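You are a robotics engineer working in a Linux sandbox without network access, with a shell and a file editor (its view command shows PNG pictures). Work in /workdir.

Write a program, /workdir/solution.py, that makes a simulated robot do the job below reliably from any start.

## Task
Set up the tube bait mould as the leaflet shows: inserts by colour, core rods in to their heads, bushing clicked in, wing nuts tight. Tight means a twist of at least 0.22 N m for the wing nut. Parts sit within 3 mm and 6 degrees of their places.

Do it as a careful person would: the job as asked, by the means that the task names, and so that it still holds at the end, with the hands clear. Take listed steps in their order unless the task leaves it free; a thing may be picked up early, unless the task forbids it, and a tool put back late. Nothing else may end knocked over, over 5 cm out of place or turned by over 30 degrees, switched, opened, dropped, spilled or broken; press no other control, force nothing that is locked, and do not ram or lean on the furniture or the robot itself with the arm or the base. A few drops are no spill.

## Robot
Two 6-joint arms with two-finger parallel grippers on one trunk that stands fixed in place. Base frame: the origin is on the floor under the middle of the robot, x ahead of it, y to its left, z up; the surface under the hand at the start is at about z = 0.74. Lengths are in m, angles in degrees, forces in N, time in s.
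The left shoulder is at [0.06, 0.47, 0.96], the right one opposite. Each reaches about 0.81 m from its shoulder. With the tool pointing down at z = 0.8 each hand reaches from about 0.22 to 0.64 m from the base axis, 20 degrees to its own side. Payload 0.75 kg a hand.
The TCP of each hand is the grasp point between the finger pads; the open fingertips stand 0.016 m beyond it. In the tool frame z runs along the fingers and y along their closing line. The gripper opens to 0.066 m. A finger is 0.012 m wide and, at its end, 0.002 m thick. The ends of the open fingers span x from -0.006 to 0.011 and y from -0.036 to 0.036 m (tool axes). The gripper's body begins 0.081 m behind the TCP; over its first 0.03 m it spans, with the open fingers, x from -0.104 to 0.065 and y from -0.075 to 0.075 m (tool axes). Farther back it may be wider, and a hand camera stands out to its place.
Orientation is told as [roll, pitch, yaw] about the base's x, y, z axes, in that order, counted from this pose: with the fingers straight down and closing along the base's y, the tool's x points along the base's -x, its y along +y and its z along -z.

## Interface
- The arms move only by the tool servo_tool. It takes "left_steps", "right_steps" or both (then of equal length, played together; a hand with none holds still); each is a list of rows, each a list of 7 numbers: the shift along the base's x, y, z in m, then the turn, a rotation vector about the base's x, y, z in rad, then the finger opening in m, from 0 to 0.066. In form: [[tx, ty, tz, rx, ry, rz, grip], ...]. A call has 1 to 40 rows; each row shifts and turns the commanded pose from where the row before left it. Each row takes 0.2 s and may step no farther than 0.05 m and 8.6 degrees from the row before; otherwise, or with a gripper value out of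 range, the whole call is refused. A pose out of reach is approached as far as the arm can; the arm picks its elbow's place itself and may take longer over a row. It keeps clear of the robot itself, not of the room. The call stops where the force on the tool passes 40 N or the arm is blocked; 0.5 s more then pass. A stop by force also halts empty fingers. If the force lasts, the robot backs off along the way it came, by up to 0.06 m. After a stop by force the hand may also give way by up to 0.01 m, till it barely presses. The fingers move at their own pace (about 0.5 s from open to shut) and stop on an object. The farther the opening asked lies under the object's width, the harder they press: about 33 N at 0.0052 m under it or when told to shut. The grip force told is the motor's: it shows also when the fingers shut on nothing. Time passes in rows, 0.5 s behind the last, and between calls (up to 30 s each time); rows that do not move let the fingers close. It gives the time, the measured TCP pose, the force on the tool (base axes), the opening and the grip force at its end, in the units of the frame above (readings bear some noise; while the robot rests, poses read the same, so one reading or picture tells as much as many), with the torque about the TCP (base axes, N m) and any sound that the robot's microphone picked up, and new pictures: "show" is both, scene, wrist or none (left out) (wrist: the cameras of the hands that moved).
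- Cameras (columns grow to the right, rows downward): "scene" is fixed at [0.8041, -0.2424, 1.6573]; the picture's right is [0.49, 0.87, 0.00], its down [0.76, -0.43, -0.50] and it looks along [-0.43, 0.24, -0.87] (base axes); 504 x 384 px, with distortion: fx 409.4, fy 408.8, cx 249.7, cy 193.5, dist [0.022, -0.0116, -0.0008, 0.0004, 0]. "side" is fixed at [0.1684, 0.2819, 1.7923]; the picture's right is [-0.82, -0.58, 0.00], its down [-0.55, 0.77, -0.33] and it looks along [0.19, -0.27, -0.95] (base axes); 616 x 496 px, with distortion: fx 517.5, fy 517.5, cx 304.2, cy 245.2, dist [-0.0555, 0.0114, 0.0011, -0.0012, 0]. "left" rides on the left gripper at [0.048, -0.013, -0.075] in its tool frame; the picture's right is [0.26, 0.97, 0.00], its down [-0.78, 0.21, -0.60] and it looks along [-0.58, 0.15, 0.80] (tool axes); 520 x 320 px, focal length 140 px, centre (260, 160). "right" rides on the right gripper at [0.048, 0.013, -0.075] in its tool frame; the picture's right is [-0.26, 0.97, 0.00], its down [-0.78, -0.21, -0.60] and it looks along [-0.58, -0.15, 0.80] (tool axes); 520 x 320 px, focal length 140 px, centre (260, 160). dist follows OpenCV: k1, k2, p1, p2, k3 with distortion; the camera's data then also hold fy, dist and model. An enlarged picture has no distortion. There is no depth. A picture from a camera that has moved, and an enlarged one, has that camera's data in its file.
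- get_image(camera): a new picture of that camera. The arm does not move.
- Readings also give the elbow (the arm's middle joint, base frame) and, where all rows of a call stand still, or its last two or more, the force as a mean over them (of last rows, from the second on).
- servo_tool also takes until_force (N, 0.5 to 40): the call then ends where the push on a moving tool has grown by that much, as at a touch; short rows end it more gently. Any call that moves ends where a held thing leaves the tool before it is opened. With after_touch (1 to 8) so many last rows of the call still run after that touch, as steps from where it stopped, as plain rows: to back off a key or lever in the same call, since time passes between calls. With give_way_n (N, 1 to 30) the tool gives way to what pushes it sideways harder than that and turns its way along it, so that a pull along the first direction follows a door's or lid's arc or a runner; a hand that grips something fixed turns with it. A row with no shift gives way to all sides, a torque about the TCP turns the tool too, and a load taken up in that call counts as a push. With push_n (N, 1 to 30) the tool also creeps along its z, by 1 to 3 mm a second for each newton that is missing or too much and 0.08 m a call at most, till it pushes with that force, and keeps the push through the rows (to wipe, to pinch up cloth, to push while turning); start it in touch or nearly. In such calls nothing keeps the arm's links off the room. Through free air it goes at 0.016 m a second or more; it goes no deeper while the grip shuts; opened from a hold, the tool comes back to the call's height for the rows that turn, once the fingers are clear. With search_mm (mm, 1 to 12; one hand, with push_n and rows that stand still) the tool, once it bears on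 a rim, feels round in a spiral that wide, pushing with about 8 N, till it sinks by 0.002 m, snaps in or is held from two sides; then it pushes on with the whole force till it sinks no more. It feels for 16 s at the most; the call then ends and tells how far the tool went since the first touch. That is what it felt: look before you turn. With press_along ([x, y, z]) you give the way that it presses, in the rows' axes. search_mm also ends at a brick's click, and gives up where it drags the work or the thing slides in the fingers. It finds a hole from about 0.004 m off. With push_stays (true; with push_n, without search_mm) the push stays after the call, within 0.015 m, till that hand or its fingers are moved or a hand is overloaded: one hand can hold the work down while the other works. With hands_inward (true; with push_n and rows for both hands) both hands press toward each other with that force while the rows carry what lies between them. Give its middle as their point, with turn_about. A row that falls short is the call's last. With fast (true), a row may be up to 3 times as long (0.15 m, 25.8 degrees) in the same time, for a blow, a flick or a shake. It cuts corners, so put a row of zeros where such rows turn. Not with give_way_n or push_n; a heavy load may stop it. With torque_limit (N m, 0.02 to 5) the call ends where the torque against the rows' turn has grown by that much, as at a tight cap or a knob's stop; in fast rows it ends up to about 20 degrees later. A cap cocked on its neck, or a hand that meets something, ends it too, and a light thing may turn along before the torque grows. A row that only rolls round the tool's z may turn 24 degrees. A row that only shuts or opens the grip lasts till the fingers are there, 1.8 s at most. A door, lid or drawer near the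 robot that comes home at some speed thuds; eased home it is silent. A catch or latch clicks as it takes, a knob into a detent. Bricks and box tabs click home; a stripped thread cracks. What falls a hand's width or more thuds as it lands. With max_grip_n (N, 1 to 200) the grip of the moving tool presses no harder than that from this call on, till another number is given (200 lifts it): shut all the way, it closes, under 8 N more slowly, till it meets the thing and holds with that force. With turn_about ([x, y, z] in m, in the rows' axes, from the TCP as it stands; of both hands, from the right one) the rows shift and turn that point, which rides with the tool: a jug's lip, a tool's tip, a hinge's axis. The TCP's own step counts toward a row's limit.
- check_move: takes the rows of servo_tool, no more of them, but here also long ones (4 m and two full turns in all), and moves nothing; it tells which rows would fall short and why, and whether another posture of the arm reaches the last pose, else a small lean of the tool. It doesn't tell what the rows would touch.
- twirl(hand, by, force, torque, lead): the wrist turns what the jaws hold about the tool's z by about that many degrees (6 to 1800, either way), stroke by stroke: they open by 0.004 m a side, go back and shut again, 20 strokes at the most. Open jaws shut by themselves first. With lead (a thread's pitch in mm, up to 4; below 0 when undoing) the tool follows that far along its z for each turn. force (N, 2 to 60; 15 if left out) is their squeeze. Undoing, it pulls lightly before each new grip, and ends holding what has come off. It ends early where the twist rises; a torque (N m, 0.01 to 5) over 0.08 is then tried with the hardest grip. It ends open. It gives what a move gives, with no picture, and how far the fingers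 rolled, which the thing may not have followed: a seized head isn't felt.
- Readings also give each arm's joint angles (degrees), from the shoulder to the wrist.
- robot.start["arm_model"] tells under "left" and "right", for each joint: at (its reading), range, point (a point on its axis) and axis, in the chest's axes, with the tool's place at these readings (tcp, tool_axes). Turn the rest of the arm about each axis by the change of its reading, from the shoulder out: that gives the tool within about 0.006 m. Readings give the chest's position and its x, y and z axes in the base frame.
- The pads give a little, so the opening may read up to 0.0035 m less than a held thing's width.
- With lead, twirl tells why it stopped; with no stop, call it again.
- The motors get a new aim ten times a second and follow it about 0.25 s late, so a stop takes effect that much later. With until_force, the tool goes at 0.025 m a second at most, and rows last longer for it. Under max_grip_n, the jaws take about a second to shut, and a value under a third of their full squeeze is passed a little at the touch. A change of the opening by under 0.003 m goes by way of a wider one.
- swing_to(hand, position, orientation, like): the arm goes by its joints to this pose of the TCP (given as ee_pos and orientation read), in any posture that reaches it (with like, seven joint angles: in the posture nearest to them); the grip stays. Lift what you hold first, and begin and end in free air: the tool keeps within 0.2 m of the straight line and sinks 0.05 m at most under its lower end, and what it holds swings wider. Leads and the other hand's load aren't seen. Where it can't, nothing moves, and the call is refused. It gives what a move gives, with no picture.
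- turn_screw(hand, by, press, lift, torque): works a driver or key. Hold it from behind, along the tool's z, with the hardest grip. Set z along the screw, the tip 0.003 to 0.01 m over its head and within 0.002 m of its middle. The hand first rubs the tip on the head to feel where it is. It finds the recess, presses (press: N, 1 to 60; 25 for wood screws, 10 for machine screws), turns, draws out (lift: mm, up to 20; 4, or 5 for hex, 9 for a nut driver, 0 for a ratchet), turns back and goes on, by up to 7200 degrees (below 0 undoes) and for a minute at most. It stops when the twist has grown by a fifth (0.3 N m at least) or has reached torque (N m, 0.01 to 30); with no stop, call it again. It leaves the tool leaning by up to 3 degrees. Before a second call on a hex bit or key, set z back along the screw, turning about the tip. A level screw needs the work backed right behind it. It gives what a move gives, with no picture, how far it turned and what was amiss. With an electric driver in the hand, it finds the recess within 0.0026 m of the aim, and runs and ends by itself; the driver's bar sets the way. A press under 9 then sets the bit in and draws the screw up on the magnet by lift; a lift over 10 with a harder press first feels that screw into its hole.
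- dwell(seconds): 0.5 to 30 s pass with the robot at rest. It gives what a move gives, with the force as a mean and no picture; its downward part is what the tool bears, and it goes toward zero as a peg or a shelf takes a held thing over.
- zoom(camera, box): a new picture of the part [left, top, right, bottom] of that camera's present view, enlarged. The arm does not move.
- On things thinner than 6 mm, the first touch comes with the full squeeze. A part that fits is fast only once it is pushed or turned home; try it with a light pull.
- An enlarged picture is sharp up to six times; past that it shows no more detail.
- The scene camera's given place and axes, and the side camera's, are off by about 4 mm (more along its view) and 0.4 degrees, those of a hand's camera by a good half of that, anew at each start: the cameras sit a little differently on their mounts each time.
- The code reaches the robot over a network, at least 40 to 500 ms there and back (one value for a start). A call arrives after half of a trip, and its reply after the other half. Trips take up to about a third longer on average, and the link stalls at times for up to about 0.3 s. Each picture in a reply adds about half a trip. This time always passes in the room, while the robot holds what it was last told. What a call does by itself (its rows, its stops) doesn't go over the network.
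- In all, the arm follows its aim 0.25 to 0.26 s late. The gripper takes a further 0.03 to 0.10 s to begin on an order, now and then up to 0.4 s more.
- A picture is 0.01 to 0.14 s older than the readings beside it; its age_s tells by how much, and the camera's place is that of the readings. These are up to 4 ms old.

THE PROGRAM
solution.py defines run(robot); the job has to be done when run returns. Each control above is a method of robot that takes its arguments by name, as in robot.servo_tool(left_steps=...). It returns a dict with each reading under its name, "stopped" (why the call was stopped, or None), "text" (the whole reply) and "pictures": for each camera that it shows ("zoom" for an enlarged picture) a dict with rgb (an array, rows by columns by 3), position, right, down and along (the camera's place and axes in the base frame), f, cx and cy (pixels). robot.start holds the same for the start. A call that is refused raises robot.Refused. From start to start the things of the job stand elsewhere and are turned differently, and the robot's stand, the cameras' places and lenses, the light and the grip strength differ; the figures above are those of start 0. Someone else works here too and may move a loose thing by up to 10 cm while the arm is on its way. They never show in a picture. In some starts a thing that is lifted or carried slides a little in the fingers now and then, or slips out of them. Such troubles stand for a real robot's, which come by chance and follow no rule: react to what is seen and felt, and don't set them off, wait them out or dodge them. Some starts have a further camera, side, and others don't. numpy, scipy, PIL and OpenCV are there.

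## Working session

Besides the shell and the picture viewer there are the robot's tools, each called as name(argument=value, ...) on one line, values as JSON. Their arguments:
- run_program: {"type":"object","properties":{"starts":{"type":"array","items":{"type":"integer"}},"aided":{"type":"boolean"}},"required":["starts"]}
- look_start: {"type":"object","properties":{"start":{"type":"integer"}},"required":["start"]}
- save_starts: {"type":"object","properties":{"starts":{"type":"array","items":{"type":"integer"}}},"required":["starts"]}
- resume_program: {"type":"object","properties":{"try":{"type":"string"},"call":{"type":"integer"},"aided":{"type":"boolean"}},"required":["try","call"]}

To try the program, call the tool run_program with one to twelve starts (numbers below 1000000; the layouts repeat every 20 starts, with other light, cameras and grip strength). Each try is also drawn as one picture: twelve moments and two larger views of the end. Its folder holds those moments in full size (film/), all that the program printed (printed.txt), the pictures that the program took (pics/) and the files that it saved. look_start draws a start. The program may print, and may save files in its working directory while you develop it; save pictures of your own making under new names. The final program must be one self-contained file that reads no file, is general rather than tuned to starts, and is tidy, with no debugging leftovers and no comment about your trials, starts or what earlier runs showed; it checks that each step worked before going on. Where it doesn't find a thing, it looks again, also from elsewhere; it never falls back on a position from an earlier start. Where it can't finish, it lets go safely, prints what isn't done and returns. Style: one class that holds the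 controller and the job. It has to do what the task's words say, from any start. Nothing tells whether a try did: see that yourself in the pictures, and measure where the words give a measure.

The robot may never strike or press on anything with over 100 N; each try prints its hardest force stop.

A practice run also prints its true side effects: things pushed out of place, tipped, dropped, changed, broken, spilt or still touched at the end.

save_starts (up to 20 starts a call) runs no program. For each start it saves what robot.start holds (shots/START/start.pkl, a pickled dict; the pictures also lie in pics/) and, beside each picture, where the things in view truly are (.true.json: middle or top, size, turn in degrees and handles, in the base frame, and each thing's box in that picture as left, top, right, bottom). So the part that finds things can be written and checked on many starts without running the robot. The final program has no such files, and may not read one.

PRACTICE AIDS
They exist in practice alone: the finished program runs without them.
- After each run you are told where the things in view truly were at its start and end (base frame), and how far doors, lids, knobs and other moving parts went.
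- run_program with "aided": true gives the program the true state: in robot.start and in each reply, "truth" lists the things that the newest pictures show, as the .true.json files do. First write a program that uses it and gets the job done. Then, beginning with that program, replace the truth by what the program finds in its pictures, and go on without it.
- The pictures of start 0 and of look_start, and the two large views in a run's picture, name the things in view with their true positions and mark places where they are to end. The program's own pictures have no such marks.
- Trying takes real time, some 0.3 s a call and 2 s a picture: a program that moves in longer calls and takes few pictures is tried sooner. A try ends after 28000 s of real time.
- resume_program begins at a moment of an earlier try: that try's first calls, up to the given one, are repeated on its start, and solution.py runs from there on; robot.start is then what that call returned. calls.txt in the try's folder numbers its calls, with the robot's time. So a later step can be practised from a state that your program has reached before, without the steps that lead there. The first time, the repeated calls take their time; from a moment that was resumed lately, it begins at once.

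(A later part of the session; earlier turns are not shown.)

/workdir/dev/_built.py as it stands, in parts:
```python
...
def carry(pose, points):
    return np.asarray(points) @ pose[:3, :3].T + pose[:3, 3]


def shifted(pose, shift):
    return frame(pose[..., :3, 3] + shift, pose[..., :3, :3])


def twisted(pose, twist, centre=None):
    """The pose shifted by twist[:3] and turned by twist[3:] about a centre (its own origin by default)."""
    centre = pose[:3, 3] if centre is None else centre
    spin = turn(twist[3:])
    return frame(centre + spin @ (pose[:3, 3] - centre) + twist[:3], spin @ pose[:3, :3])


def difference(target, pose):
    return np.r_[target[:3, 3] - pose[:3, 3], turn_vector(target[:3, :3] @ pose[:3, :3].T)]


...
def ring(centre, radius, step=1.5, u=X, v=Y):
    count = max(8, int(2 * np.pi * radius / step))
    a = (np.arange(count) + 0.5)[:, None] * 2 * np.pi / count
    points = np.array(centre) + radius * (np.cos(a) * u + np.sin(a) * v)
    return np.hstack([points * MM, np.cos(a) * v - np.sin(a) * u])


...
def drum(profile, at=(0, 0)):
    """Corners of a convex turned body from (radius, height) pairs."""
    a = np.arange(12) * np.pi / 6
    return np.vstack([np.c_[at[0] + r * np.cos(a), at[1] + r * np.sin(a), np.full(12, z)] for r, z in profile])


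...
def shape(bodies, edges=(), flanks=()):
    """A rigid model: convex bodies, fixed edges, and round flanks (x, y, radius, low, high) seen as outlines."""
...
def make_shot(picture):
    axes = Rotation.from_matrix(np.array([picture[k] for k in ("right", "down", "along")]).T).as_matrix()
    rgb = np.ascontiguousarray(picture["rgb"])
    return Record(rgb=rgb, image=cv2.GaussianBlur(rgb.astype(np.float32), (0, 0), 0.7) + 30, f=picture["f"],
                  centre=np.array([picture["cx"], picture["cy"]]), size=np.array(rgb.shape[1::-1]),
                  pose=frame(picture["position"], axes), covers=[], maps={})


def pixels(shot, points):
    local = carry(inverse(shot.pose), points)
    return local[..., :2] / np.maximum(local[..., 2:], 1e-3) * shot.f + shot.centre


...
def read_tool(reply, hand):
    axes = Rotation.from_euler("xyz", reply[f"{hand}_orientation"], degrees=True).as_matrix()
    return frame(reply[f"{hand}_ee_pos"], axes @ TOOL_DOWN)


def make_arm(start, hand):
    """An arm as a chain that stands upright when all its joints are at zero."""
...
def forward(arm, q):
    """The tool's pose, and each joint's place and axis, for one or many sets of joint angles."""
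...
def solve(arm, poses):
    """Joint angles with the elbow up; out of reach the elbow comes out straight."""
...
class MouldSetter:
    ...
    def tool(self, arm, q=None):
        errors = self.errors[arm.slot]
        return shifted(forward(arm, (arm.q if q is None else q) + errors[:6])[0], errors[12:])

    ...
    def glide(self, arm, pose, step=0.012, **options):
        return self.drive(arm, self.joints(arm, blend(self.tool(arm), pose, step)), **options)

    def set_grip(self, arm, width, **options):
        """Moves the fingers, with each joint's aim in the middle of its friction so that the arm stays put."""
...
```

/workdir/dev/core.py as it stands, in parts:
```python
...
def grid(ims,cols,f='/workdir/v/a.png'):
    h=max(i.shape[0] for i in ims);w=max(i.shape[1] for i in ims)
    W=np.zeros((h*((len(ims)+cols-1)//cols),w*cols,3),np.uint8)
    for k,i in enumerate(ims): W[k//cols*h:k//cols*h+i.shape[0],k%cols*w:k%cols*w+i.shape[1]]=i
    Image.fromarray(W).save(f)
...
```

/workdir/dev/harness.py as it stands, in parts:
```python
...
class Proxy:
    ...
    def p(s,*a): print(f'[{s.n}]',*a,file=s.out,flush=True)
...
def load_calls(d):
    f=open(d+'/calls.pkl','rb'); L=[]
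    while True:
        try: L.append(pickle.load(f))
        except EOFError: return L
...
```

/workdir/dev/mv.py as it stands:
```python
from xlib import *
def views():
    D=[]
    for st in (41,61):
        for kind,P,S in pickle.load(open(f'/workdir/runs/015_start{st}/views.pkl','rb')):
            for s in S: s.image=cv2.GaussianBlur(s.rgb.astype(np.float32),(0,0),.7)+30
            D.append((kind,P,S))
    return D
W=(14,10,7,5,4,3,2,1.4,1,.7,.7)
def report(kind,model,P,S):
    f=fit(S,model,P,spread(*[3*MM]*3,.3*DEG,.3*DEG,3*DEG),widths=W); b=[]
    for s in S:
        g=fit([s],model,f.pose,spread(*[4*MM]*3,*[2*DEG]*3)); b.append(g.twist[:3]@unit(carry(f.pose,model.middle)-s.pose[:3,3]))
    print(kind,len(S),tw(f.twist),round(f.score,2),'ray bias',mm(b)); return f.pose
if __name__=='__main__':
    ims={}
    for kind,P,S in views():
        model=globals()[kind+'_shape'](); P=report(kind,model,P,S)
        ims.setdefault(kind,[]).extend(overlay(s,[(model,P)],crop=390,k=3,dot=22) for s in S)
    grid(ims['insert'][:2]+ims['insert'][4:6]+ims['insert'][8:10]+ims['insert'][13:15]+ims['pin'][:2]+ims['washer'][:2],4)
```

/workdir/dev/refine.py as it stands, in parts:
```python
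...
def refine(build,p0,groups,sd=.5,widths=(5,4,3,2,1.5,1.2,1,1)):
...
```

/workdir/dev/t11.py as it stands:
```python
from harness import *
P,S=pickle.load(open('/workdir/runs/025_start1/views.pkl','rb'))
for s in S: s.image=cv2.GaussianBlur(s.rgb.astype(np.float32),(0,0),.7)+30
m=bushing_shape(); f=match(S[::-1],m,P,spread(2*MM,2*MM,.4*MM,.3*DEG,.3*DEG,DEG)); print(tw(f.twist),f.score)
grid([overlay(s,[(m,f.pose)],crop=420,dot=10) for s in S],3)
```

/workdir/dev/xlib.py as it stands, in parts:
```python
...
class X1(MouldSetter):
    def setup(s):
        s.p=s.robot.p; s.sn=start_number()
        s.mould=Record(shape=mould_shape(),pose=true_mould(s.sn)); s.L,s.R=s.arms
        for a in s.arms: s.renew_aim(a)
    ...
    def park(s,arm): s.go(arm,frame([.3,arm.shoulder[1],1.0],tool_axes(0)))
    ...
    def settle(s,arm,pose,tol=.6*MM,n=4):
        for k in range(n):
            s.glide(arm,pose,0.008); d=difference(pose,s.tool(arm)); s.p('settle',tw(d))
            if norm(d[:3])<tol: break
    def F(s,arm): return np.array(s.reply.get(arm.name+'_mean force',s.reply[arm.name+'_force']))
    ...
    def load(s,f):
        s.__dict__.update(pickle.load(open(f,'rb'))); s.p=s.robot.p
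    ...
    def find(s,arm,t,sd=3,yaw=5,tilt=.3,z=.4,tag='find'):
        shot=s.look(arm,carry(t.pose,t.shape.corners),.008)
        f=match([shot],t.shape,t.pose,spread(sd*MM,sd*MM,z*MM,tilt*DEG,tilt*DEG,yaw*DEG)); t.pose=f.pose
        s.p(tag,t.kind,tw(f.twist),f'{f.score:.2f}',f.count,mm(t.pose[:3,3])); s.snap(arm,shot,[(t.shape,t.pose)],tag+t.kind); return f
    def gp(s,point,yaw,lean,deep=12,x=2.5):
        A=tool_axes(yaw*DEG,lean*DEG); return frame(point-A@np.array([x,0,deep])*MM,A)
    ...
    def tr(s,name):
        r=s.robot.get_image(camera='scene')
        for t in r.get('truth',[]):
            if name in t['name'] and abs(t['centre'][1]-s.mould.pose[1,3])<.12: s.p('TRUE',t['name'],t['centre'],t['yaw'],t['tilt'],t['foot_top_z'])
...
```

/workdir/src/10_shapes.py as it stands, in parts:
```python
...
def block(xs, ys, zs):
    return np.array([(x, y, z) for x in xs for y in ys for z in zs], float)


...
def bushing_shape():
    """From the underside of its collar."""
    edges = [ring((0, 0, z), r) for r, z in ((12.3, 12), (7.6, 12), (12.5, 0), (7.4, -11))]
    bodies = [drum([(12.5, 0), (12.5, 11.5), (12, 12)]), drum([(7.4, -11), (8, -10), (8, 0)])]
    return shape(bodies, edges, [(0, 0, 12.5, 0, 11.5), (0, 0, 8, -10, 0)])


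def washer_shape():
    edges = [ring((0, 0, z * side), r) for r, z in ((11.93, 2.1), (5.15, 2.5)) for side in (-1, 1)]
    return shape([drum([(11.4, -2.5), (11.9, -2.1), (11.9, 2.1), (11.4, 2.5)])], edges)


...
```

resume_program(try="016_start1", call=42, aided=true)

```text
start 1: the program ran to its end; ended at 233 s after 65 calls; force stops 0; side effects: none; picture: runs/025_start1/film.png
truly, at the start (base frame, m): guide pin middle [0.537, -0.005, 0.766], turned -32.0 degrees; guide pin middle [0.312, 0.342, 0.766], turned -63.0 degrees; red skirt insert middle [0.379, -0.276, 0.759], turned -136.0 degrees; core rod middle [0.476, -0.19, 0.765], turned -90.0 degrees; gold skirt insert middle [0.394, -0.371, 0.759], turned -54.0 degrees; core rod middle [0.476, -0.228, 0.765], turned -90.0 degrees; green skirt insert middle [0.276, -0.179, 0.759], turned -46.0 degrees; core rod middle [0.476, -0.266, 0.765], turned -90.0 degrees; blue skirt insert middle [0.31, -0.307, 0.759], turned 110.0 degrees; core rod middle [0.476, -0.304, 0.765], turned -90.0 degrees; purple skirt insert middle [0.354, -0.225, 0.759], turned 144.0 degrees; core rod middle [0.476, -0.342, 0.765], turned -90.0 degrees; tube mould lid middle [0.485, 0.29, 0.784], turned -90.0 degrees; clamp washer middle [0.36, 0.225, 0.761], turned -90.0 degrees; clamp washer middle [0.36, 0.275, 0.761], turned -90.0 degrees; sprue bushing middle [0.425, -0.132, 0.762], turned -101.0 degrees
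truly, at the end (base frame, m): guide pin middle [0.537, -0.005, 0.766], turned -32.0 degrees; guide pin middle [0.312, 0.342, 0.766], turned -63.0 degrees; red skirt insert middle [0.379, -0.276, 0.759], turned -136.0 degrees; core rod middle [0.476, -0.19, 0.765], turned -90.0 degrees; gold skirt insert middle [0.394, -0.371, 0.759], turned -54.0 degrees; core rod middle [0.476, -0.228, 0.765], turned -90.0 degrees; green skirt insert middle [0.276, -0.179, 0.759], turned -46.0 degrees; core rod middle [0.476, -0.266, 0.765], turned -90.0 degrees; blue skirt insert middle [0.31, -0.307, 0.759], turned 110.0 degrees; core rod middle [0.476, -0.304, 0.765], turned -90.0 degrees; purple skirt insert middle [0.354, -0.225, 0.759], turned 144.0 degrees; core rod middle [0.476, -0.342, 0.765], turned -90.0 degrees; tube mould lid middle [0.436, 0.001, 0.798], turned -90.0 degrees; clamp washer middle [0.36, 0.225, 0.761], turned -90.0 degrees; clamp washer middle [0.36, 0.275, 0.761], turned -90.0 degrees; sprue bushing middle [0.47, 0.001, 0.791], turned -104.0 degrees
```

```bash
cd /workdir; d=$(ls -d runs/* | tail -1); echo $d; tail -36 $d/log.txt | cut -c1-200;  cd dev; sed -i "s#023_start1/#$(basename $d)/#; s/2\*MM,2\*MM,3\*MM,2\*DEG,2\*DEG/2*MM,2*MM,.4*MM,.3*DEG,.3*DEG/" t11.py; python t11.py
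```

```text
runs/025_start1
[74] settle [-1.3  2.9  1.5]mm [ 0.41 -0.11  0.04]deg
[75] settle [-1.   3.1  1.6]mm [ 0.32 -0.21  0.1 ]deg
[76] grab bushing width 23.8 F 33.5 [-0.1  0.1 -0.8] [ 0.1 -0.1  0.7]mm [ 0.02 -0.04  0.01]deg
[77] lift [ 2.8  1.4 -5.3] 23.8
[78] lift [ 0.  -0.5 -5.6] 23.8
[79] inhand bushing [-0.8 -0.9  0.1]mm [ 0.64 -2.11 -0.09]deg 0.62 107 held [ 3.8 -0.9 15.7] axis [-0.045 -0.023  0.999] w 23.8
[81] go right [ 2.8 -3.3  0.3]mm [-0.24 -0.12 -0.12]deg None
[82] inhand bushing [ 0.1 -0.  -0.1]mm [-0.06 -0.09  0.  ]deg 0.61 107 held [ 3.8 -0.9 15.8] axis [ 0.001 -0.004  1.   ] w 23.8
[83] settle [ 0.7 -0.3  1.9]mm [-0.07 -0.33  0.09]deg
[84] settle [-0.1  0.7  3.8]mm [0.09 0.08 0.05]deg
[85] settle [ 0.3  0.1 -0.9]mm [-0.09 -0.03  0.19]deg
[86] settle [-0.4 -1.1 -1.4]mm [-0.09  0.07 -0.2 ]deg
[86] CHECKPOINT bush
[87] press -2 rel [34.2  0.6 22.6] F [-1.2  0.2  5.2] w 23.8 None
[88] inhand bushing [-0.2 -0.1 -0. ]mm [ 0.65 -0.56 -0.02]deg 0.55 107 held [ 3.8 -0.8 15.8] axis [-0.009 -0.015  1.   ] w 23.8
[89] press -5 rel [34.4  1.2 22. ] F [ -8.5 -11.8   1.6] w 23.8 None
[90] inhand bushing [ 0.  -0.  -0.1]mm [ 0.16 -0.12 -0.  ]deg 0.55 107 held [ 3.7 -0.8 15.9] axis [-0.007 -0.012  1.   ] w 23.8
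[91] press -8 rel [34.9  1.6 19.4] F [-6.7 -7.1  1.2] w 23.8 None
[92] inhand bushing [-0.  0.  0.]mm [ 0.1  -0.05 -0.  ]deg 0.52 107 held [ 3.7 -0.8 15.9] axis [-0.005 -0.009  1.   ] w 23.8
[93] press -11 rel [34.8  1.4 14.6] F [5.9 9.3 6.3] w 23.8 None
[94] inhand bushing [-0. -0. -0.]mm [ 0.11 -0.1  -0.01]deg 0.51 107 held [ 3.7 -0.8 15.9] axis [-0.011 -0.007  1.   ] w 23.8
[95] press -14 rel [34.8  1.4 14.6] F [-6.5 -8.6  3.1] w 23.8 None
[96] inhand bushing [-0.1  0.   0.1]mm [-0.02  0.14 -0.  ]deg 0.53 107 held [ 3.8 -0.8 15.8] axis [-0.001 -0.007  1.   ] w 23.8
[97] press -17 rel [35.2  1.9 14.6] F [-6.5 -5.8  9.5] w 23.8 None
[98] inhand bushing [-0. -0.  0.]mm [-0.03 -0.03 -0.  ]deg 0.51 107 held [ 3.8 -0.8 15.8] axis [-0.011 -0.006  1.   ] w 23.8
[99] press -20 rel [36.   2.9 14.5] F [ 1.5  4.2 14.5] w 23.8 None
[100] inhand bushing [-0.1  0.   0.1]mm [ 0.07  0.07 -0.  ]deg 0.51 107 held [ 3.9 -0.8 15.7] axis [-0.012 -0.014  1.   ] w 23.8
[101] press -24 rel [36.1  3.3 14.5] F [-5.8 -5.9 13.6] w 23.8 None
[102] inhand bushing [-0.1  0.   0.1]mm [-0.03  0.15 -0.01]deg 0.53 107 held [ 4.  -0.8 15.6] axis [-0.01  -0.012  1.   ] w 23.8
[103]     get_image stopped: None | taken
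[103] TRUE sprue bushing [0.471, 0.002, 0.793] -104.0 1 [0.781, 0.805]
[105] lift [ 1.1  0.8 -3.8] 31.9
[106] find bushing [-1.2 -0.5 -1.8]mm [-1.01 -1.47 -0.01]deg 0.67 125 [473.5   1.5 790.4]
[107]     get_image stopped: None | taken
[107] TRUE sprue bushing [0.47, 0.001, 0.791] -104.0 0 [0.78, 0.803]
[107] CHECKPOINT bushrel
[-0.2  0.8 -0.3]mm [-0.03  0.18 -0.  ]deg 0.45830116076268823
```

View /workdir/v/a.png

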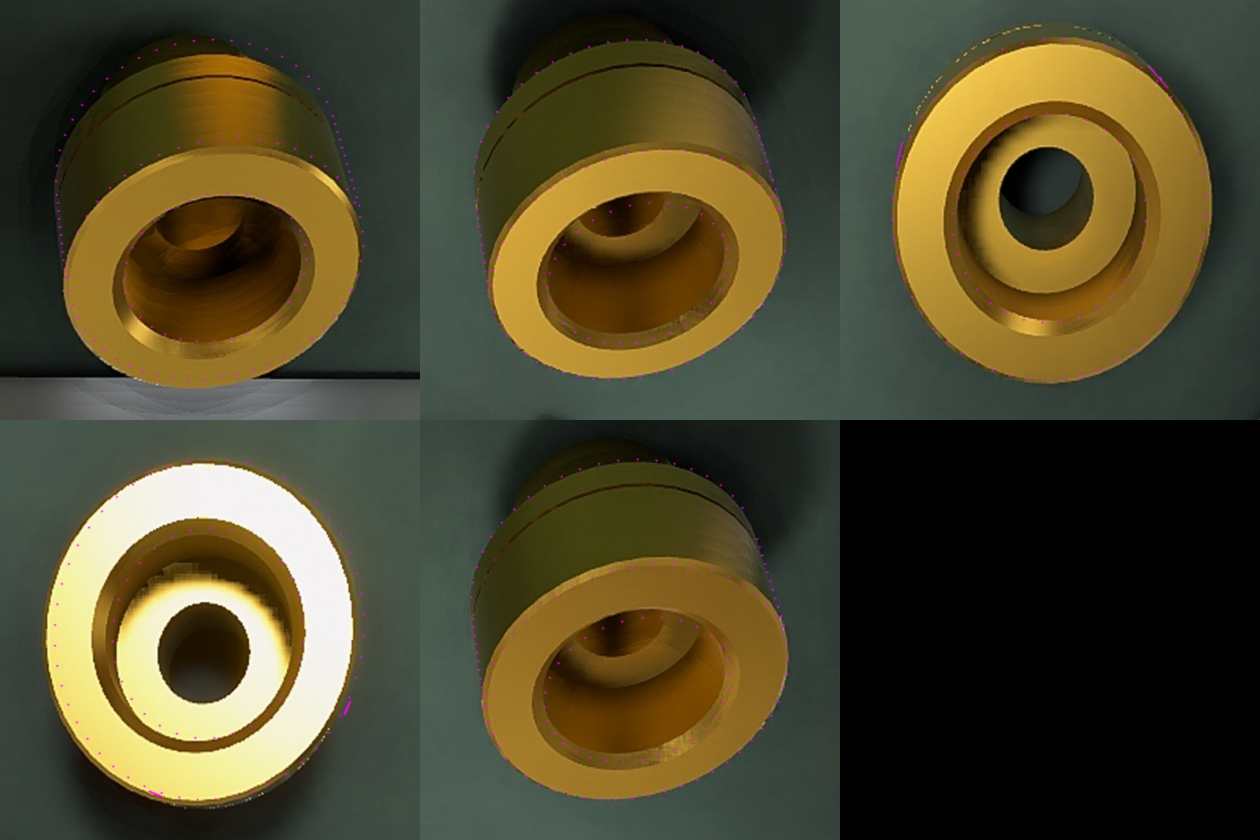

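```bash
cd /workdir/dev; cat > t12.py <<'E'
from refine import *
P,S=pickle.load(open('/workdir/runs/025_start1/views.pkl','rb'))
for s in S: s.image=cv2.GaussianBlur(s.rgb.astype(np.float32),(0,0),.7)+30
def bush(p):
    a,b,zb,c,d,zd,e,g,zg,r,zr=p
    edges=[ring((0,0,z),q) for q,z in ((a,12),(b,zb),(c,12),(d,zd),(e,0),(g,zg),(r,zr))]
    return shape([drum([(e,0),(b,zb),(a,12)]),drum([(7.4,-11),(8,-10),(8,0)])],edges,[(0,0,e,0,11),(0,0,8,-10,0)])
ims=refine(bush,[11.9,12.5,11.3,8.4,7.4,11.9,12.5,12.5,2,8,-10],[(P,S)])
grid(ims,3)
E
python t12.py; cat > exp.py <<'E'
from xlib import *
def run(robot):
    J=X1.__new__(X1); J.robot=Proxy(robot,107); J.load('/workdir/runs/025_start1/bushrel.pkl'); p=J.p; a=J.R; b=J.things[-1]
    J.tr('bush')
    if J.find(a,b,1,1,2,2).score<.4: return
    J.set_grip(a,.018); top=carry(b.pose,[0,0,.012]); T=J.gp(top,0,20,16,3); J.settle(a,shifted(T,.008*Z),1*MM)
    for d in (3,0,-3,-6,-9,-12,-16,-20,-25,-30):
        r=J.glide(a,shifted(T,d*MM*Z),.004,free=False); p('push',d,tw(difference(J.tool(a),T)),J.F(a),r)
        if r or 'click' in J.reply['text']: break
    p(J.reply['text']); p([k for k in J.reply])
    J.glide(a,shifted(T,.04*Z),free=False); J.tr('bush'); J.set_grip(a,.04); J.find(a,b,1,1,2,3)
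E
```

```text
  before 5 [-0.2  0.8 -0.1]mm [-0.06 -0.14 -0.04]deg 0.42 ray bias [-0.1  0.2 -0.9 -1.5 -0.1]
[12.22, 12.49, 11.51, 8.5, 7.4, 11.9, 12.39, 12.23, 2.44, 7.97, -10.01]
  after 5 [-0.2  0.9 -0.3]mm [ 0.   -0.02 -0.23]deg 0.48 ray bias [-0.2  0.1 -0.4  0.1 -0.2]
```

resume_program(try="025_start1", call=107, aided=true)

```text
start 1: the program ran to its end; ended at 261 s after 19 calls; force stops 0; side effects: none; picture: runs/026_start1/film.png
truly, at the start (base frame, m): guide pin middle [0.537, -0.005, 0.766], turned -32.0 degrees; guide pin middle [0.312, 0.342, 0.766], turned -63.0 degrees; red skirt insert middle [0.379, -0.276, 0.759], turned -136.0 degrees; core rod middle [0.476, -0.19, 0.765], turned -90.0 degrees; gold skirt insert middle [0.394, -0.371, 0.759], turned -54.0 degrees; core rod middle [0.476, -0.228, 0.765], turned -90.0 degrees; green skirt insert middle [0.276, -0.179, 0.759], turned -46.0 degrees; core rod middle [0.476, -0.266, 0.765], turned -90.0 degrees; blue skirt insert middle [0.31, -0.307, 0.759], turned 110.0 degrees; core rod middle [0.476, -0.304, 0.765], turned -90.0 degrees; purple skirt insert middle [0.354, -0.225, 0.759], turned 144.0 degrees; core rod middle [0.476, -0.342, 0.765], turned -90.0 degrees; tube mould lid middle [0.485, 0.29, 0.784], turned -90.0 degrees; clamp washer middle [0.36, 0.225, 0.761], turned -90.0 degrees; clamp washer middle [0.36, 0.275, 0.761], turned -90.0 degrees; sprue bushing middle [0.425, -0.132, 0.762], turned -101.0 degrees
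truly, at the end (base frame, m): guide pin middle [0.537, -0.005, 0.766], turned -32.0 degrees; guide pin middle [0.312, 0.342, 0.766], turned -63.0 degrees; red skirt insert middle [0.379, -0.276, 0.759], turned -136.0 degrees; core rod middle [0.476, -0.19, 0.765], turned -90.0 degrees; gold skirt insert middle [0.394, -0.371, 0.759], turned -54.0 degrees; core rod middle [0.476, -0.228, 0.765], turned -90.0 degrees; green skirt insert middle [0.276, -0.179, 0.759], turned -46.0 degrees; core rod middle [0.476, -0.266, 0.765], turned -90.0 degrees; blue skirt insert middle [0.31, -0.307, 0.759], turned 110.0 degrees; core rod middle [0.476, -0.304, 0.765], turned -90.0 degrees; purple skirt insert middle [0.354, -0.225, 0.759], turned 144.0 degrees; core rod middle [0.476, -0.342, 0.765], turned -90.0 degrees; tube mould lid middle [0.436, 0.001, 0.798], turned -90.0 degrees; clamp washer middle [0.36, 0.225, 0.761], turned -90.0 degrees; clamp washer middle [0.36, 0.275, 0.761], turned -90.0 degrees; sprue bushing middle [0.47, 0.001, 0.79], turned -101.0 degrees
```

```bash
cd /workdir; d=$(ls -d runs/* | tail -1); echo $d; tail -56 $d/log.txt | cut -c1-300
```

```text
runs/026_start1
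[108]     get_image stopped: None | taken
[108] TRUE sprue bushing [0.47, 0.001, 0.791] -103.0 0 [0.78, 0.803]
[109] find bushing [-0.5 -0.2 -0. ]mm [-0.14  0.04 -0.  ]deg 0.69 125 [473.    1.3 790.4]
[111] settle [ 0.4 -0.4 -1.8]mm [-0.45  0.04 -0.2 ]deg
[112] settle [ 0.2 -0.1 -0.3]mm [ 0.12  0.08 -0.01]deg
[113] push 3 [-0.2  0.7  4. ]mm [ 0.08 -0.16  0.18]deg [1.7 1.8 3.3] None
[114] push 0 [-0.1  0.8  2.3]mm [ 0.28 -0.24 -0.15]deg [-0.6 -0.3  4.7] None
[115]     servo_tool stopped: None | heard: snap
[115] push -3 [0.9 1.7 2. ]mm [ 0.29 -0.34 -0.06]deg [ -9.9 -12.7   4. ] None
[116] push -6 [1.1 2.  1.6]mm [ 0.3  -0.54  0.05]deg [ 1.4  4.1 11.8] None
[117] push -9 [1.3 2.2 1.6]mm [ 0.32 -0.73 -0.05]deg [-10.8 -12.9  12.2] None
[118] push -12 [1.5 2.5 1.3]mm [ 0.51 -0.72  0.01]deg [-6.5 -5.8 16.3] None
[119] push -16 [2.1 3.2 1.4]mm [ 0.81 -0.9   0.12]deg [-2.  -0.8 18.3] None
[120] push -20 [3.2 4.1 1.5]mm [ 0.93 -1.29  0.06]deg [-5.2 -4.7 20.3] None
[121] push -25 [ 3.9  6.7 -2.7]mm [ 1.25 -1.76  0.57]deg [ -9.5 -10.6  18.4] None
[122] push -30 [ 4.3  7.8 -2.9]mm [ 1.46 -2.04  0.34]deg [-5.8 -3.7 22.1] None
[122] clock: 256.5
left_ee_pos: [0.2917, 0.4701, 1.0035]
left_orientation: [-0.6, 0.0, -1.6]
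left_force: [0.0, -0.4, -0.6]
left_ft_torque: [-0.05, 0.01, 0.0]
left_width: 0.0503
left_grasp_force: 0.0
left_joint angles: [-0.6, -23.1, 0.0, 123.9, 0.6, 79.3, -2.3]
left_elbow: [-0.0022, 0.4695, 1.2571]
right_ee_pos: [0.4734, 0.002, 0.8131]
right_orientation: [-1.1, -21.0, 3.9]
right_force: [-5.8, -3.7, 22.1]
right_ft_torque: [-0.38, 0.04, -0.19]
right_width: 0.0183
right_grasp_force: 2.4
right_joint angles: [54.0, 59.4, 0.0, 42.6, -18.2, 66.2, 55.9]
right_elbow: [0.2282, -0.2342, 1.0605]
right joints allow a turn about the tool's z of: [120.0, -230.0]
chest position: [-0.0004, -0.0001, 0.96]
chest axes: [[1.0, 0.0, 0.0005], [0.0, 1.0, 0.0001], [-0.0005, -0.0001, 1.0]]
[122] ['stopped', 'text', 'clock', 'left_ee_pos', 'left_orientation', 'left_force', 'left_ft_torque', 'left_width', 'left_grasp_force', 'left_joint angles', 'left_elbow', 'right_ee_pos', 'right_orientation', 'right_force', 'right_ft_torque', 'right_width', 'right_grasp_force', 'right_joint angles', 
[124]     get_image stopped: None | taken
[124] TRUE sprue bushing [0.47, 0.001, 0.79] -101.0 0 [0.779, 0.802]
[126] find bushing [-0.2 -0.7 -0.9]mm [0.12 0.15 0.  ]deg 0.67 125 [472.8   0.6 789.6]
```

View /workdir/v/a.png

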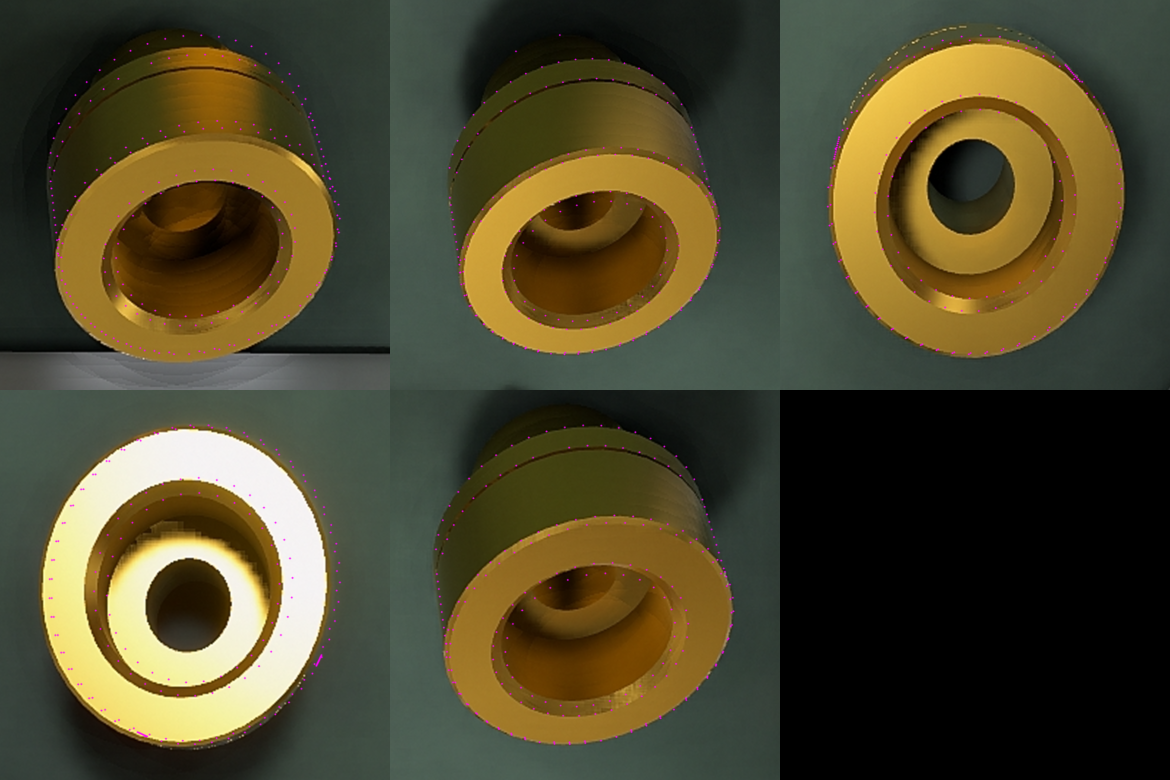

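```bash
cd /workdir/dev; python - <<'E'
import re
s=open('/workdir/src/10_shapes.py').read()
old=s[s.index('    edges = [ring((0, 0, z), r) for r, z in ((12.3, 12)'):s.index('def washer_shape')]
new='''    rims = ((12.2, 12), (8.5, 12), (7.4, 11.9), (12.3, 2.4), (12.4, 0), (7.4, -11))
    bodies = [drum([(12.4, 0), (12.5, 11.5), (12.2, 12)]), drum([(7.4, -11), (8, -10), (8, 0)])]
    return shape(bodies, [ring((0, 0, z), r) for r, z in rims], [(0, 0, 12.4, 0, 11.5), (0, 0, 8, -10, 0)])


'''
open('/workdir/src/10_shapes.py','w').write(s.replace(old,new))
E
cat > t13.py <<'E'
from harness import *
for d,hand in (('026_start1','right'),('025_start1','right'),('023_start1','right'),('020_start1','left'),('016_start21','right')):
    L=load_calls('/workdir/runs/'+d); arm=make_arm(pickle.load(open('/workdir/shots/1/start.pkl','rb')),hand)
    aim=None; D=[];T=[];Q=[]
    for c in L[1:]:
        name,kw,r=c[:3]
        if name!='servo_tool' or hand+'_steps' not in kw: 
            if name=='swing_to': aim=None
            continue
        P=read_tool(r,hand)
        if aim is None or r['stopped']: aim=P; prev=None; continue
        for row in kw[hand+'_steps']: aim=twisted(aim,np.array(row[:6]))
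        q=solve(arm,P); _,pl,ax=forward(arm,q); F=np.array(r[hand+'_force']); t=np.array(r[hand+'_ft_torque'])
        tau=np.cross(ax,P[:3,3]-pl)@F+ax@t; cur=(solve(arm,aim)-q,tau,q)
        if prev is not None and np.abs(q-prev[2]).max()<2*DEG: D.append(cur[0]-prev[0]); T.append(tau-prev[1])
        prev=cur
    D=np.array(D)/DEG;T=np.array(T)
    k=(D*T).sum(0)/(D*D).sum(0); print(d,len(D),'deg/Nm',(1/k).round(3),'res Nm',(T-D*k).std(0).round(2),'sd',T.std(0).round(2))
E
python t13.py
cat > exp.py <<'E'
from xlib import *
def run(robot):
    J=X1(Proxy(robot)); J.setup(); out=[]
    for a in J.arms: J.park(a)
    for cam in ('scene','side'):
        if cam not in robot.start['pictures']: continue
        view=make_shot(robot.start['pictures'][cam]); out.append((cam,None,robot.get_image(camera=cam)['pictures'][cam]))
        for x in np.arange(.30,.7,.15):
            for y in np.arange(-.42,.6,.15):
                c=np.array([x,y,.76]); uv=pixels(view,c+block((-95,95),(-95,95),(0,))*MM); size=view.size
                half=size/2*np.clip((np.ptp(uv,axis=0)/size).max(),1/6,1); mid=np.clip((uv.min(0)+uv.max(0))/2,half,size-half)
                out.append((cam,c,robot.zoom(camera=cam,box=[int(round(v)) for v in (*(mid-half),*(mid+half))])['pictures']['zoom']))
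    pickle.dump(out,open('tiles.pkl','wb'))
E
python - <<'E'
import pickle,numpy as np
for s in range(20):
    P=pickle.load(open(f'/workdir/shots/{s}/start.pkl','rb'))['pictures']
    print(s,[(k,np.round(p['position'],2).tolist(),round(p['f']),p['rgb'].shape[:2]) for k,p in P.items() if k in('scene','side')])
E
```

```text
026_start1 12 deg/Nm [ -0.731  -1.117  -0.229  -3.594  -0.712 300.965] res Nm [0.93 2.84 3.41 0.17 2.64 0.04] sd [0.95 2.79 3.8  0.17 2.67 0.04]
025_start1 17 deg/Nm [ -0.617  -0.591  -0.309  -6.283  -0.812 -19.725] res Nm [0.86 3.36 2.98 0.24 2.28 0.06] sd [0.94 3.78 3.48 0.24 2.36 0.06]
023_start1 12 deg/Nm [ -0.613  -1.003  -0.794  -5.463  -0.498 -66.343] res Nm [0.66 2.19 3.18 0.16 2.41 0.06] sd [0.67 2.31 3.26 0.17 2.64 0.06]
020_start1 5 deg/Nm [ -0.655  -0.622  -0.219 -16.48   -0.406 -21.246] res Nm [0.45 0.64 0.53 0.18 0.31 0.04] sd [0.56 1.34 0.92 0.19 0.49 0.05]
016_start21 51 deg/Nm [ -0.732  -1.203  -0.261  -3.834  -0.516 -41.226] res Nm [0.45 1.46 1.87 0.17 1.49 0.05] sd [0.51 1.56 2.59 0.17 1.65 0.05]
0 [('scene', [0.8, -0.24, 1.66], 409, (384, 504)), ('side', [0.17, 0.28, 1.79], 518, (496, 616))]
1 [('scene', [0.69, 0.42, 1.62], 376, (384, 504)), ('side', [-0.0, 0.23, 2.1], 634, (496, 616))]
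2 [('scene', [0.9, -0.47, 1.53], 413, (384, 504)), ('side', [-0.46, -0.83, 2.02], 634, (496, 616))]
3 [('scene', [0.81, -0.3, 1.66], 372, (384, 504)), ('side', [0.14, -0.48, 1.63], 476, (496, 616))]
4 [('scene', [0.22, -0.7, 1.37], 437, (384, 504)), ('side', [0.18, -0.12, 1.79], 419, (496, 616))]
5 [('scene', [0.87, -0.42, 1.51], 416, (384, 504)), ('side', [-0.03, -0.17, 2.1], 634, (496, 616))]
6 [('scene', [0.26, -0.75, 1.44], 377, (384, 504)), ('side', [0.71, -0.12, 1.77], 495, (496, 616))]
7 [('scene', [0.73, -0.6, 1.5], 419, (384, 504)), ('side', [-0.25, -0.8, 1.71], 634, (496, 616))]
8 [('scene', [0.85, -0.61, 1.4], 407, (384, 504)), ('side', [0.16, 0.12, 1.83], 487, (496, 616))]
9 [('scene', [0.19, 0.52, 1.66], 447, (384, 504)), ('side', [0.67, 0.07, 1.79], 477, (496, 616))]
10 [('scene', [-0.21, -0.55, 1.44], 511, (384, 504)), ('side', [0.16, 0.1, 1.82], 486, (496, 616))]
11 [('scene', [0.88, -0.35, 1.66], 410, (384, 504)), ('side', [0.25, 0.08, 1.84], 482, (496, 616))]
12 [('scene', [0.82, -0.51, 1.5], 409, (384, 504)), ('side', [0.15, 0.31, 1.76], 514, (496, 616))]
13 [('scene', [0.83, -0.68, 1.39], 478, (384, 504)), ('side', [0.18, 0.14, 1.84], 504, (496, 616))]
14 [('scene', [0.06, -0.76, 1.85], 511, (384, 504)), ('side', [0.1, 0.18, 2.12], 634, (496, 616))]
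15 [('scene', [0.27, -0.77, 1.46], 463, (384, 504)), ('side', [0.67, -0.08, 2.15], 634, (496, 616))]
16 [('scene', [0.73, -0.5, 1.55], 396, (384, 504)), ('side', [0.09, -0.27, 1.75], 426, (496, 616))]
17 [('scene', [0.66, -0.67, 1.44], 414, (384, 504)), ('side', [0.11, 0.21, 1.78], 495, (496, 616))]
18 [('scene', [-0.03, -0.56, 1.5], 459, (384, 504)), ('side', [-0.01, 0.03, 2.15], 634, (496, 616))]
19 [('scene', [0.82, -0.62, 1.35], 405, (384, 504)), ('side', [-0.07, -0.05, 2.1], 634, (496, 616))]
```

run_program(starts=[4,6,15,8,3,12])

```text
start 4: the program ran to its end; ended at 15 s after 48 calls; force stops 0; side effects: none; picture: runs/027_start4/film.png
truly, at the start (base frame, m): guide pin middle [0.6, 0.143, 0.766], turned 63.0 degrees; guide pin middle [0.64, 0.296, 0.746], turned 91.0 degrees; red skirt insert middle [0.415, -0.23, 0.759], turned -90.0 degrees; core rod middle [0.525, -0.14, 0.765], turned -90.0 degrees; gold skirt insert middle [0.396, -0.282, 0.759], turned 87.0 degrees; core rod middle [0.525, -0.178, 0.765], turned -90.0 degrees; green skirt insert middle [0.349, -0.131, 0.759], turned 19.0 degrees; core rod middle [0.525, -0.216, 0.765], turned -90.0 degrees; blue skirt insert middle [0.321, -0.253, 0.759], turned 30.0 degrees; core rod middle [0.525, -0.254, 0.765], turned -90.0 degrees; purple skirt insert middle [0.301, -0.163, 0.759], turned 153.0 degrees; core rod middle [0.525, -0.292, 0.765], turned -90.0 degrees; tube mould lid middle [0.535, 0.34, 0.784], turned -90.0 degrees; clamp washer middle [0.41, 0.275, 0.761], turned -90.0 degrees; clamp washer middle [0.41, 0.325, 0.761], turned -90.0 degrees; sprue bushing middle [0.378, -0.036, 0.762], turned -87.0 degrees
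truly, at the end (base frame, m): guide pin middle [0.6, 0.143, 0.766], turned 63.0 degrees; guide pin middle [0.64, 0.296, 0.746], turned 91.0 degrees; red skirt insert middle [0.415, -0.23, 0.759], turned -90.0 degrees; core rod middle [0.525, -0.14, 0.765], turned -90.0 degrees; gold skirt insert middle [0.396, -0.282, 0.759], turned 87.0 degrees; core rod middle [0.525, -0.178, 0.765], turned -90.0 degrees; green skirt insert middle [0.349, -0.131, 0.759], turned 19.0 degrees; core rod middle [0.525, -0.216, 0.765], turned -90.0 degrees; blue skirt insert middle [0.321, -0.253, 0.759], turned 30.0 degrees; core rod middle [0.525, -0.254, 0.765], turned -90.0 degrees; purple skirt insert middle [0.301, -0.163, 0.759], turned 153.0 degrees; core rod middle [0.525, -0.292, 0.765], turned -90.0 degrees; tube mould lid middle [0.535, 0.34, 0.784], turned -90.0 degrees; clamp washer middle [0.41, 0.275, 0.761], turned -90.0 degrees; clamp washer middle [0.41, 0.325, 0.761], turned -90.0 degrees; sprue bushing middle [0.378, -0.036, 0.762], turned -87.0 degrees

start 6: the program ran to its end; ended at 20 s after 48 calls; force stops 0; side effects: none; picture: runs/027_start6/film.png
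truly, at the start (base frame, m): guide pin middle [0.348, 0.151, 0.766], turned 38.0 degrees; guide pin middle [0.654, -0.034, 0.766], turned 123.0 degrees; red skirt insert middle [0.465, -0.28, 0.759], turned -90.0 degrees; core rod middle [0.575, -0.19, 0.765], turned -90.0 degrees; gold skirt insert middle [0.445, -0.424, 0.75], turned 77.0 degrees; core rod middle [0.575, -0.228, 0.765], turned -90.0 degrees; green skirt insert middle [0.347, -0.208, 0.759], turned -34.0 degrees; core rod middle [0.575, -0.266, 0.765], turned -90.0 degrees; blue skirt insert middle [0.396, -0.343, 0.759], turned 148.0 degrees; core rod middle [0.575, -0.304, 0.765], turned -90.0 degrees; purple skirt insert middle [0.394, -0.254, 0.759], turned 12.0 degrees; core rod middle [0.575, -0.342, 0.765], turned -90.0 degrees; tube mould lid middle [0.585, 0.29, 0.784], turned -90.0 degrees; clamp washer middle [0.46, 0.225, 0.761], turned -90.0 degrees; clamp washer middle [0.46, 0.275, 0.761], turned -90.0 degrees; sprue bushing middle [0.503, -0.161, 0.762], turned -71.0 degrees
truly, at the end (base frame, m): guide pin middle [0.348, 0.151, 0.766], turned 38.0 degrees; guide pin middle [0.654, -0.034, 0.766], turned 123.0 degrees; red skirt insert middle [0.465, -0.28, 0.759], turned -90.0 degrees; core rod middle [0.575, -0.19, 0.765], turned -90.0 degrees; gold skirt insert middle [0.445, -0.424, 0.75], turned 77.0 degrees; core rod middle [0.575, -0.228, 0.765], turned -90.0 degrees; green skirt insert middle [0.347, -0.208, 0.759], turned -34.0 degrees; core rod middle [0.575, -0.266, 0.765], turned -90.0 degrees; blue skirt insert middle [0.396, -0.343, 0.759], turned 148.0 degrees; core rod middle [0.575, -0.304, 0.765], turned -90.0 degrees; purple skirt insert middle [0.394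, -0.254, 0.759], turned 12.0 degrees; core rod middle [0.575, -0.342, 0.765], turned -90.0 degrees; tube mould lid middle [0.585, 0.29, 0.784], turned -90.0 degrees; clamp washer middle [0.46, 0.225, 0.761], turned -90.0 degrees; clamp washer middle [0.46, 0.275, 0.761], turned -90.0 degrees; sprue bushing middle [0.503, -0.161, 0.762], turned -71.0 degrees

start 15: the program ran to its end; ended at 36 s after 48 calls; force stops 0; side effects: none; picture: runs/027_start15/film.png
truly, at the start (base frame, m): guide pin middle [0.513, -0.009, 0.766], turned -31.0 degrees; guide pin middle [0.288, 0.197, 0.766], turned 121.0 degrees; red skirt insert middle [0.365, -0.28, 0.759], turned -90.0 degrees; core rod middle [0.475, -0.19, 0.765], turned -90.0 degrees; gold skirt insert middle [0.356, -0.415, 0.752], turned -111.0 degrees; core rod middle [0.475, -0.228, 0.765], turned -90.0 degrees; green skirt insert middle [0.337, -0.204, 0.759], turned 72.0 degrees; core rod middle [0.475, -0.266, 0.765], turned -90.0 degrees; blue skirt insert middle [0.292, -0.322, 0.759], turned -29.0 degrees; core rod middle [0.475, -0.304, 0.765], turned -90.0 degrees; purple skirt insert middle [0.27, -0.239, 0.759], turned 39.0 degrees; core rod middle [0.475, -0.342, 0.765], turned -90.0 degrees; tube mould lid middle [0.485, 0.29, 0.784], turned -90.0 degrees; clamp washer middle [0.36, 0.225, 0.761], turned -90.0 degrees; clamp washer middle [0.36, 0.275, 0.761], turned -90.0 degrees; sprue bushing middle [0.399, -0.134, 0.762], turned 115.0 degrees
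truly, at the end (base frame, m): guide pin middle [0.513, -0.009, 0.766], turned -31.0 degrees; guide pin middle [0.288, 0.197, 0.766], turned 121.0 degrees; red skirt insert middle [0.365, -0.28, 0.759], turned -90.0 degrees; core rod middle [0.475, -0.19, 0.765], turned -90.0 degrees; gold skirt insert middle [0.356, -0.415, 0.752], turned -111.0 degrees; core rod middle [0.475, -0.228, 0.765], turned -90.0 degrees; green skirt insert middle [0.337, -0.204, 0.759], turned 72.0 degrees; core rod middle [0.475, -0.266, 0.765], turned -90.0 degrees; blue skirt insert middle [0.292, -0.322, 0.759], turned -29.0 degrees; core rod middle [0.475, -0.304, 0.765], turned -90.0 degrees; purple skirt insert middle [0.27, -0.239, 0.759], turned 39.0 degrees; core rod middle [0.475, -0.342, 0.765], turned -90.0 degrees; tube mould lid middle [0.485, 0.29, 0.784], turned -90.0 degrees; clamp washer middle [0.36, 0.225, 0.761], turned -90.0 degrees; clamp washer middle [0.36, 0.275, 0.761], turned -90.0 degrees; sprue bushing middle [0.399, -0.134, 0.762], turned 115.0 degrees

start 8: the program ran to its end; ended at 18 s after 48 calls; force stops 0; side effects: none; picture: runs/027_start8/film.png
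truly, at the start (base frame, m): guide pin middle [0.528, 0.064, 0.766], turned 111.0 degrees; guide pin middle [0.442, 0.394, 0.766], turned 61.0 degrees; red skirt insert middle [0.365, -0.28, 0.759], turned -90.0 degrees; core rod middle [0.475, -0.191, 0.765], turned -90.0 degrees; gold skirt insert middle [0.341, -0.371, 0.759], turned -173.0 degrees; core rod middle [0.475, -0.229, 0.765], turned -90.0 degrees; green skirt insert middle [0.377, -0.208, 0.759], turned 148.0 degrees; core rod middle [0.475, -0.267, 0.765], turned -90.0 degrees; blue skirt insert middle [0.297, -0.308, 0.759], turned 90.0 degrees; core rod middle [0.475, -0.305, 0.765], turned -90.0 degrees; purple skirt insert middle [0.313, -0.227, 0.759], turned -90.0 degrees; core rod middle [0.475, -0.343, 0.765], turned -90.0 degrees; tube mould lid middle [0.554, 0.286, 0.772], turned -4.0 degrees; clamp washer middle [0.36, 0.225, 0.761], turned -90.0 degrees; clamp washer middle [0.36, 0.275, 0.761], turned -90.0 degrees; sprue bushing middle [0.282, -0.165, 0.762], turned -36.0 degrees
truly, at the end (base frame, m): guide pin middle [0.528, 0.064, 0.766], turned 111.0 degrees; guide pin middle [0.442, 0.394, 0.766], turned 61.0 degrees; red skirt insert middle [0.365, -0.28, 0.759], turned -90.0 degrees; core rod middle [0.475, -0.191, 0.765], turned -90.0 degrees; gold skirt insert middle [0.341, -0.371, 0.759], turned -173.0 degrees; core rod middle [0.475, -0.229, 0.765], turned -90.0 degrees; green skirt insert middle [0.377, -0.208, 0.759], turned 148.0 degrees; core rod middle [0.475, -0.267, 0.765], turned -90.0 degrees; blue skirt insert middle [0.297, -0.308, 0.759], turned 90.0 degrees; core rod middle [0.475, -0.305, 0.765], turned -90.0 degrees; purple skirt insert middle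 [0.313, -0.227, 0.759], turned -90.0 degrees; core rod middle [0.475, -0.343, 0.765], turned -90.0 degrees; tube mould lid middle [0.554, 0.286, 0.772], turned -4.0 degrees; clamp washer middle [0.36, 0.225, 0.761], turned -90.0 degrees; clamp washer middle [0.36, 0.275, 0.761], turned -90.0 degrees; sprue bushing middle [0.282, -0.165, 0.762], turned -36.0 degrees

start 3: the program ran to its end; ended at 14 s after 48 calls; force stops 0; side effects: none; picture: runs/027_start3/film.png
truly, at the start (base frame, m): guide pin middle [0.368, 0.523, 0.755], turned -129.0 degrees; guide pin middle [0.31, 0.086, 0.766], turned -109.0 degrees; red skirt insert middle [0.355, -0.184, 0.759], turned 154.0 degrees; core rod middle [0.525, -0.09, 0.765], turned -90.0 degrees; gold skirt insert middle [0.341, -0.285, 0.759], turned -153.0 degrees; core rod middle [0.525, -0.128, 0.765], turned -90.0 degrees; green skirt insert middle [0.415, -0.1, 0.759], turned -90.0 degrees; core rod middle [0.525, -0.166, 0.765], turned -90.0 degrees; blue skirt insert middle [0.393, -0.24, 0.759], turned -166.0 degrees; core rod middle [0.525, -0.204, 0.765], turned -90.0 degrees; purple skirt insert middle [0.345, -0.135, 0.759], turned -161.0 degrees; core rod middle [0.525, -0.242, 0.765], turned -90.0 degrees; tube mould lid middle [0.535, 0.39, 0.784], turned -90.0 degrees; clamp washer middle [0.41, 0.325, 0.761], turned -90.0 degrees; clamp washer middle [0.41, 0.375, 0.761], turned -90.0 degrees; sprue bushing middle [0.394, 0.009, 0.762], turned -77.0 degrees
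truly, at the end (base frame, m): guide pin middle [0.368, 0.523, 0.755], turned -129.0 degrees; guide pin middle [0.31, 0.086, 0.766], turned -109.0 degrees; red skirt insert middle [0.355, -0.184, 0.759], turned 154.0 degrees; core rod middle [0.525, -0.09, 0.765], turned -90.0 degrees; gold skirt insert middle [0.341, -0.285, 0.759], turned -153.0 degrees; core rod middle [0.525, -0.128, 0.765], turned -90.0 degrees; green skirt insert middle [0.415, -0.1, 0.759], turned -90.0 degrees; core rod middle [0.525, -0.166, 0.765], turned -90.0 degrees; blue skirt insert middle [0.393, -0.24, 0.759], turned -166.0 degrees; core rod middle [0.525, -0.204, 0.765], turned -90.0 degrees; purple skirt insert middle [0.345, -0.135, 0.759], turned -161.0 degrees; core rod middle [0.525, -0.242, 0.765], turned -90.0 degrees; tube mould lid middle [0.535, 0.39, 0.784], turned -90.0 degrees; clamp washer middle [0.41, 0.325, 0.761], turned -90.0 degrees; clamp washer middle [0.41, 0.375, 0.761], turned -90.0 degrees; sprue bushing middle [0.394, 0.009, 0.762], turned -77.0 degrees

start 12: the program ran to its end; ended at 20 s after 48 calls; force stops 0; side effects: none; picture: runs/027_start12/film.png
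truly, at the start (base frame, m): guide pin middle [0.34, 0.207, 0.766], turned 139.0 degrees; guide pin middle [0.576, 0.021, 0.766], turned -74.0 degrees; red skirt insert middle [0.328, -0.252, 0.759], turned 161.0 degrees; core rod middle [0.525, -0.14, 0.765], turned -90.0 degrees; gold skirt insert middle [0.366, -0.348, 0.759], turned -46.0 degrees; core rod middle [0.525, -0.178, 0.765], turned -90.0 degrees; green skirt insert middle [0.415, -0.15, 0.759], turned -90.0 degrees; core rod middle [0.525, -0.216, 0.765], turned -90.0 degrees; blue skirt insert middle [0.383, -0.276, 0.759], turned 33.0 degrees; core rod middle [0.525, -0.254, 0.765], turned -90.0 degrees; purple skirt insert middle [0.316, -0.166, 0.759], turned 144.0 degrees; core rod middle [0.525, -0.292, 0.765], turned -90.0 degrees; tube mould lid middle [0.535, 0.34, 0.784], turned -90.0 degrees; clamp washer middle [0.41, 0.275, 0.761], turned -90.0 degrees; clamp washer middle [0.41, 0.325, 0.761], turned -90.0 degrees; sprue bushing middle [0.336, -0.023, 0.762], turned -27.0 degrees
truly, at the end (base frame, m): guide pin middle [0.34, 0.207, 0.766], turned 139.0 degrees; guide pin middle [0.576, 0.021, 0.766], turned -74.0 degrees; red skirt insert middle [0.328, -0.252, 0.759], turned 161.0 degrees; core rod middle [0.525, -0.14, 0.765], turned -90.0 degrees; gold skirt insert middle [0.366, -0.348, 0.759], turned -46.0 degrees; core rod middle [0.525, -0.178, 0.765], turned -90.0 degrees; green skirt insert middle [0.415, -0.15, 0.759], turned -90.0 degrees; core rod middle [0.525, -0.216, 0.765], turned -90.0 degrees; blue skirt insert middle [0.383, -0.276, 0.759], turned 33.0 degrees; core rod middle [0.525, -0.254, 0.765], turned -90.0 degrees; purple skirt insert middle [0.316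, -0.166, 0.759], turned 144.0 degrees; core rod middle [0.525, -0.292, 0.765], turned -90.0 degrees; tube mould lid middle [0.535, 0.34, 0.784], turned -90.0 degrees; clamp washer middle [0.41, 0.275, 0.761], turned -90.0 degrees; clamp washer middle [0.41, 0.325, 0.761], turned -90.0 degrees; sprue bushing middle [0.336, -0.023, 0.762], turned -27.0 degrees
```

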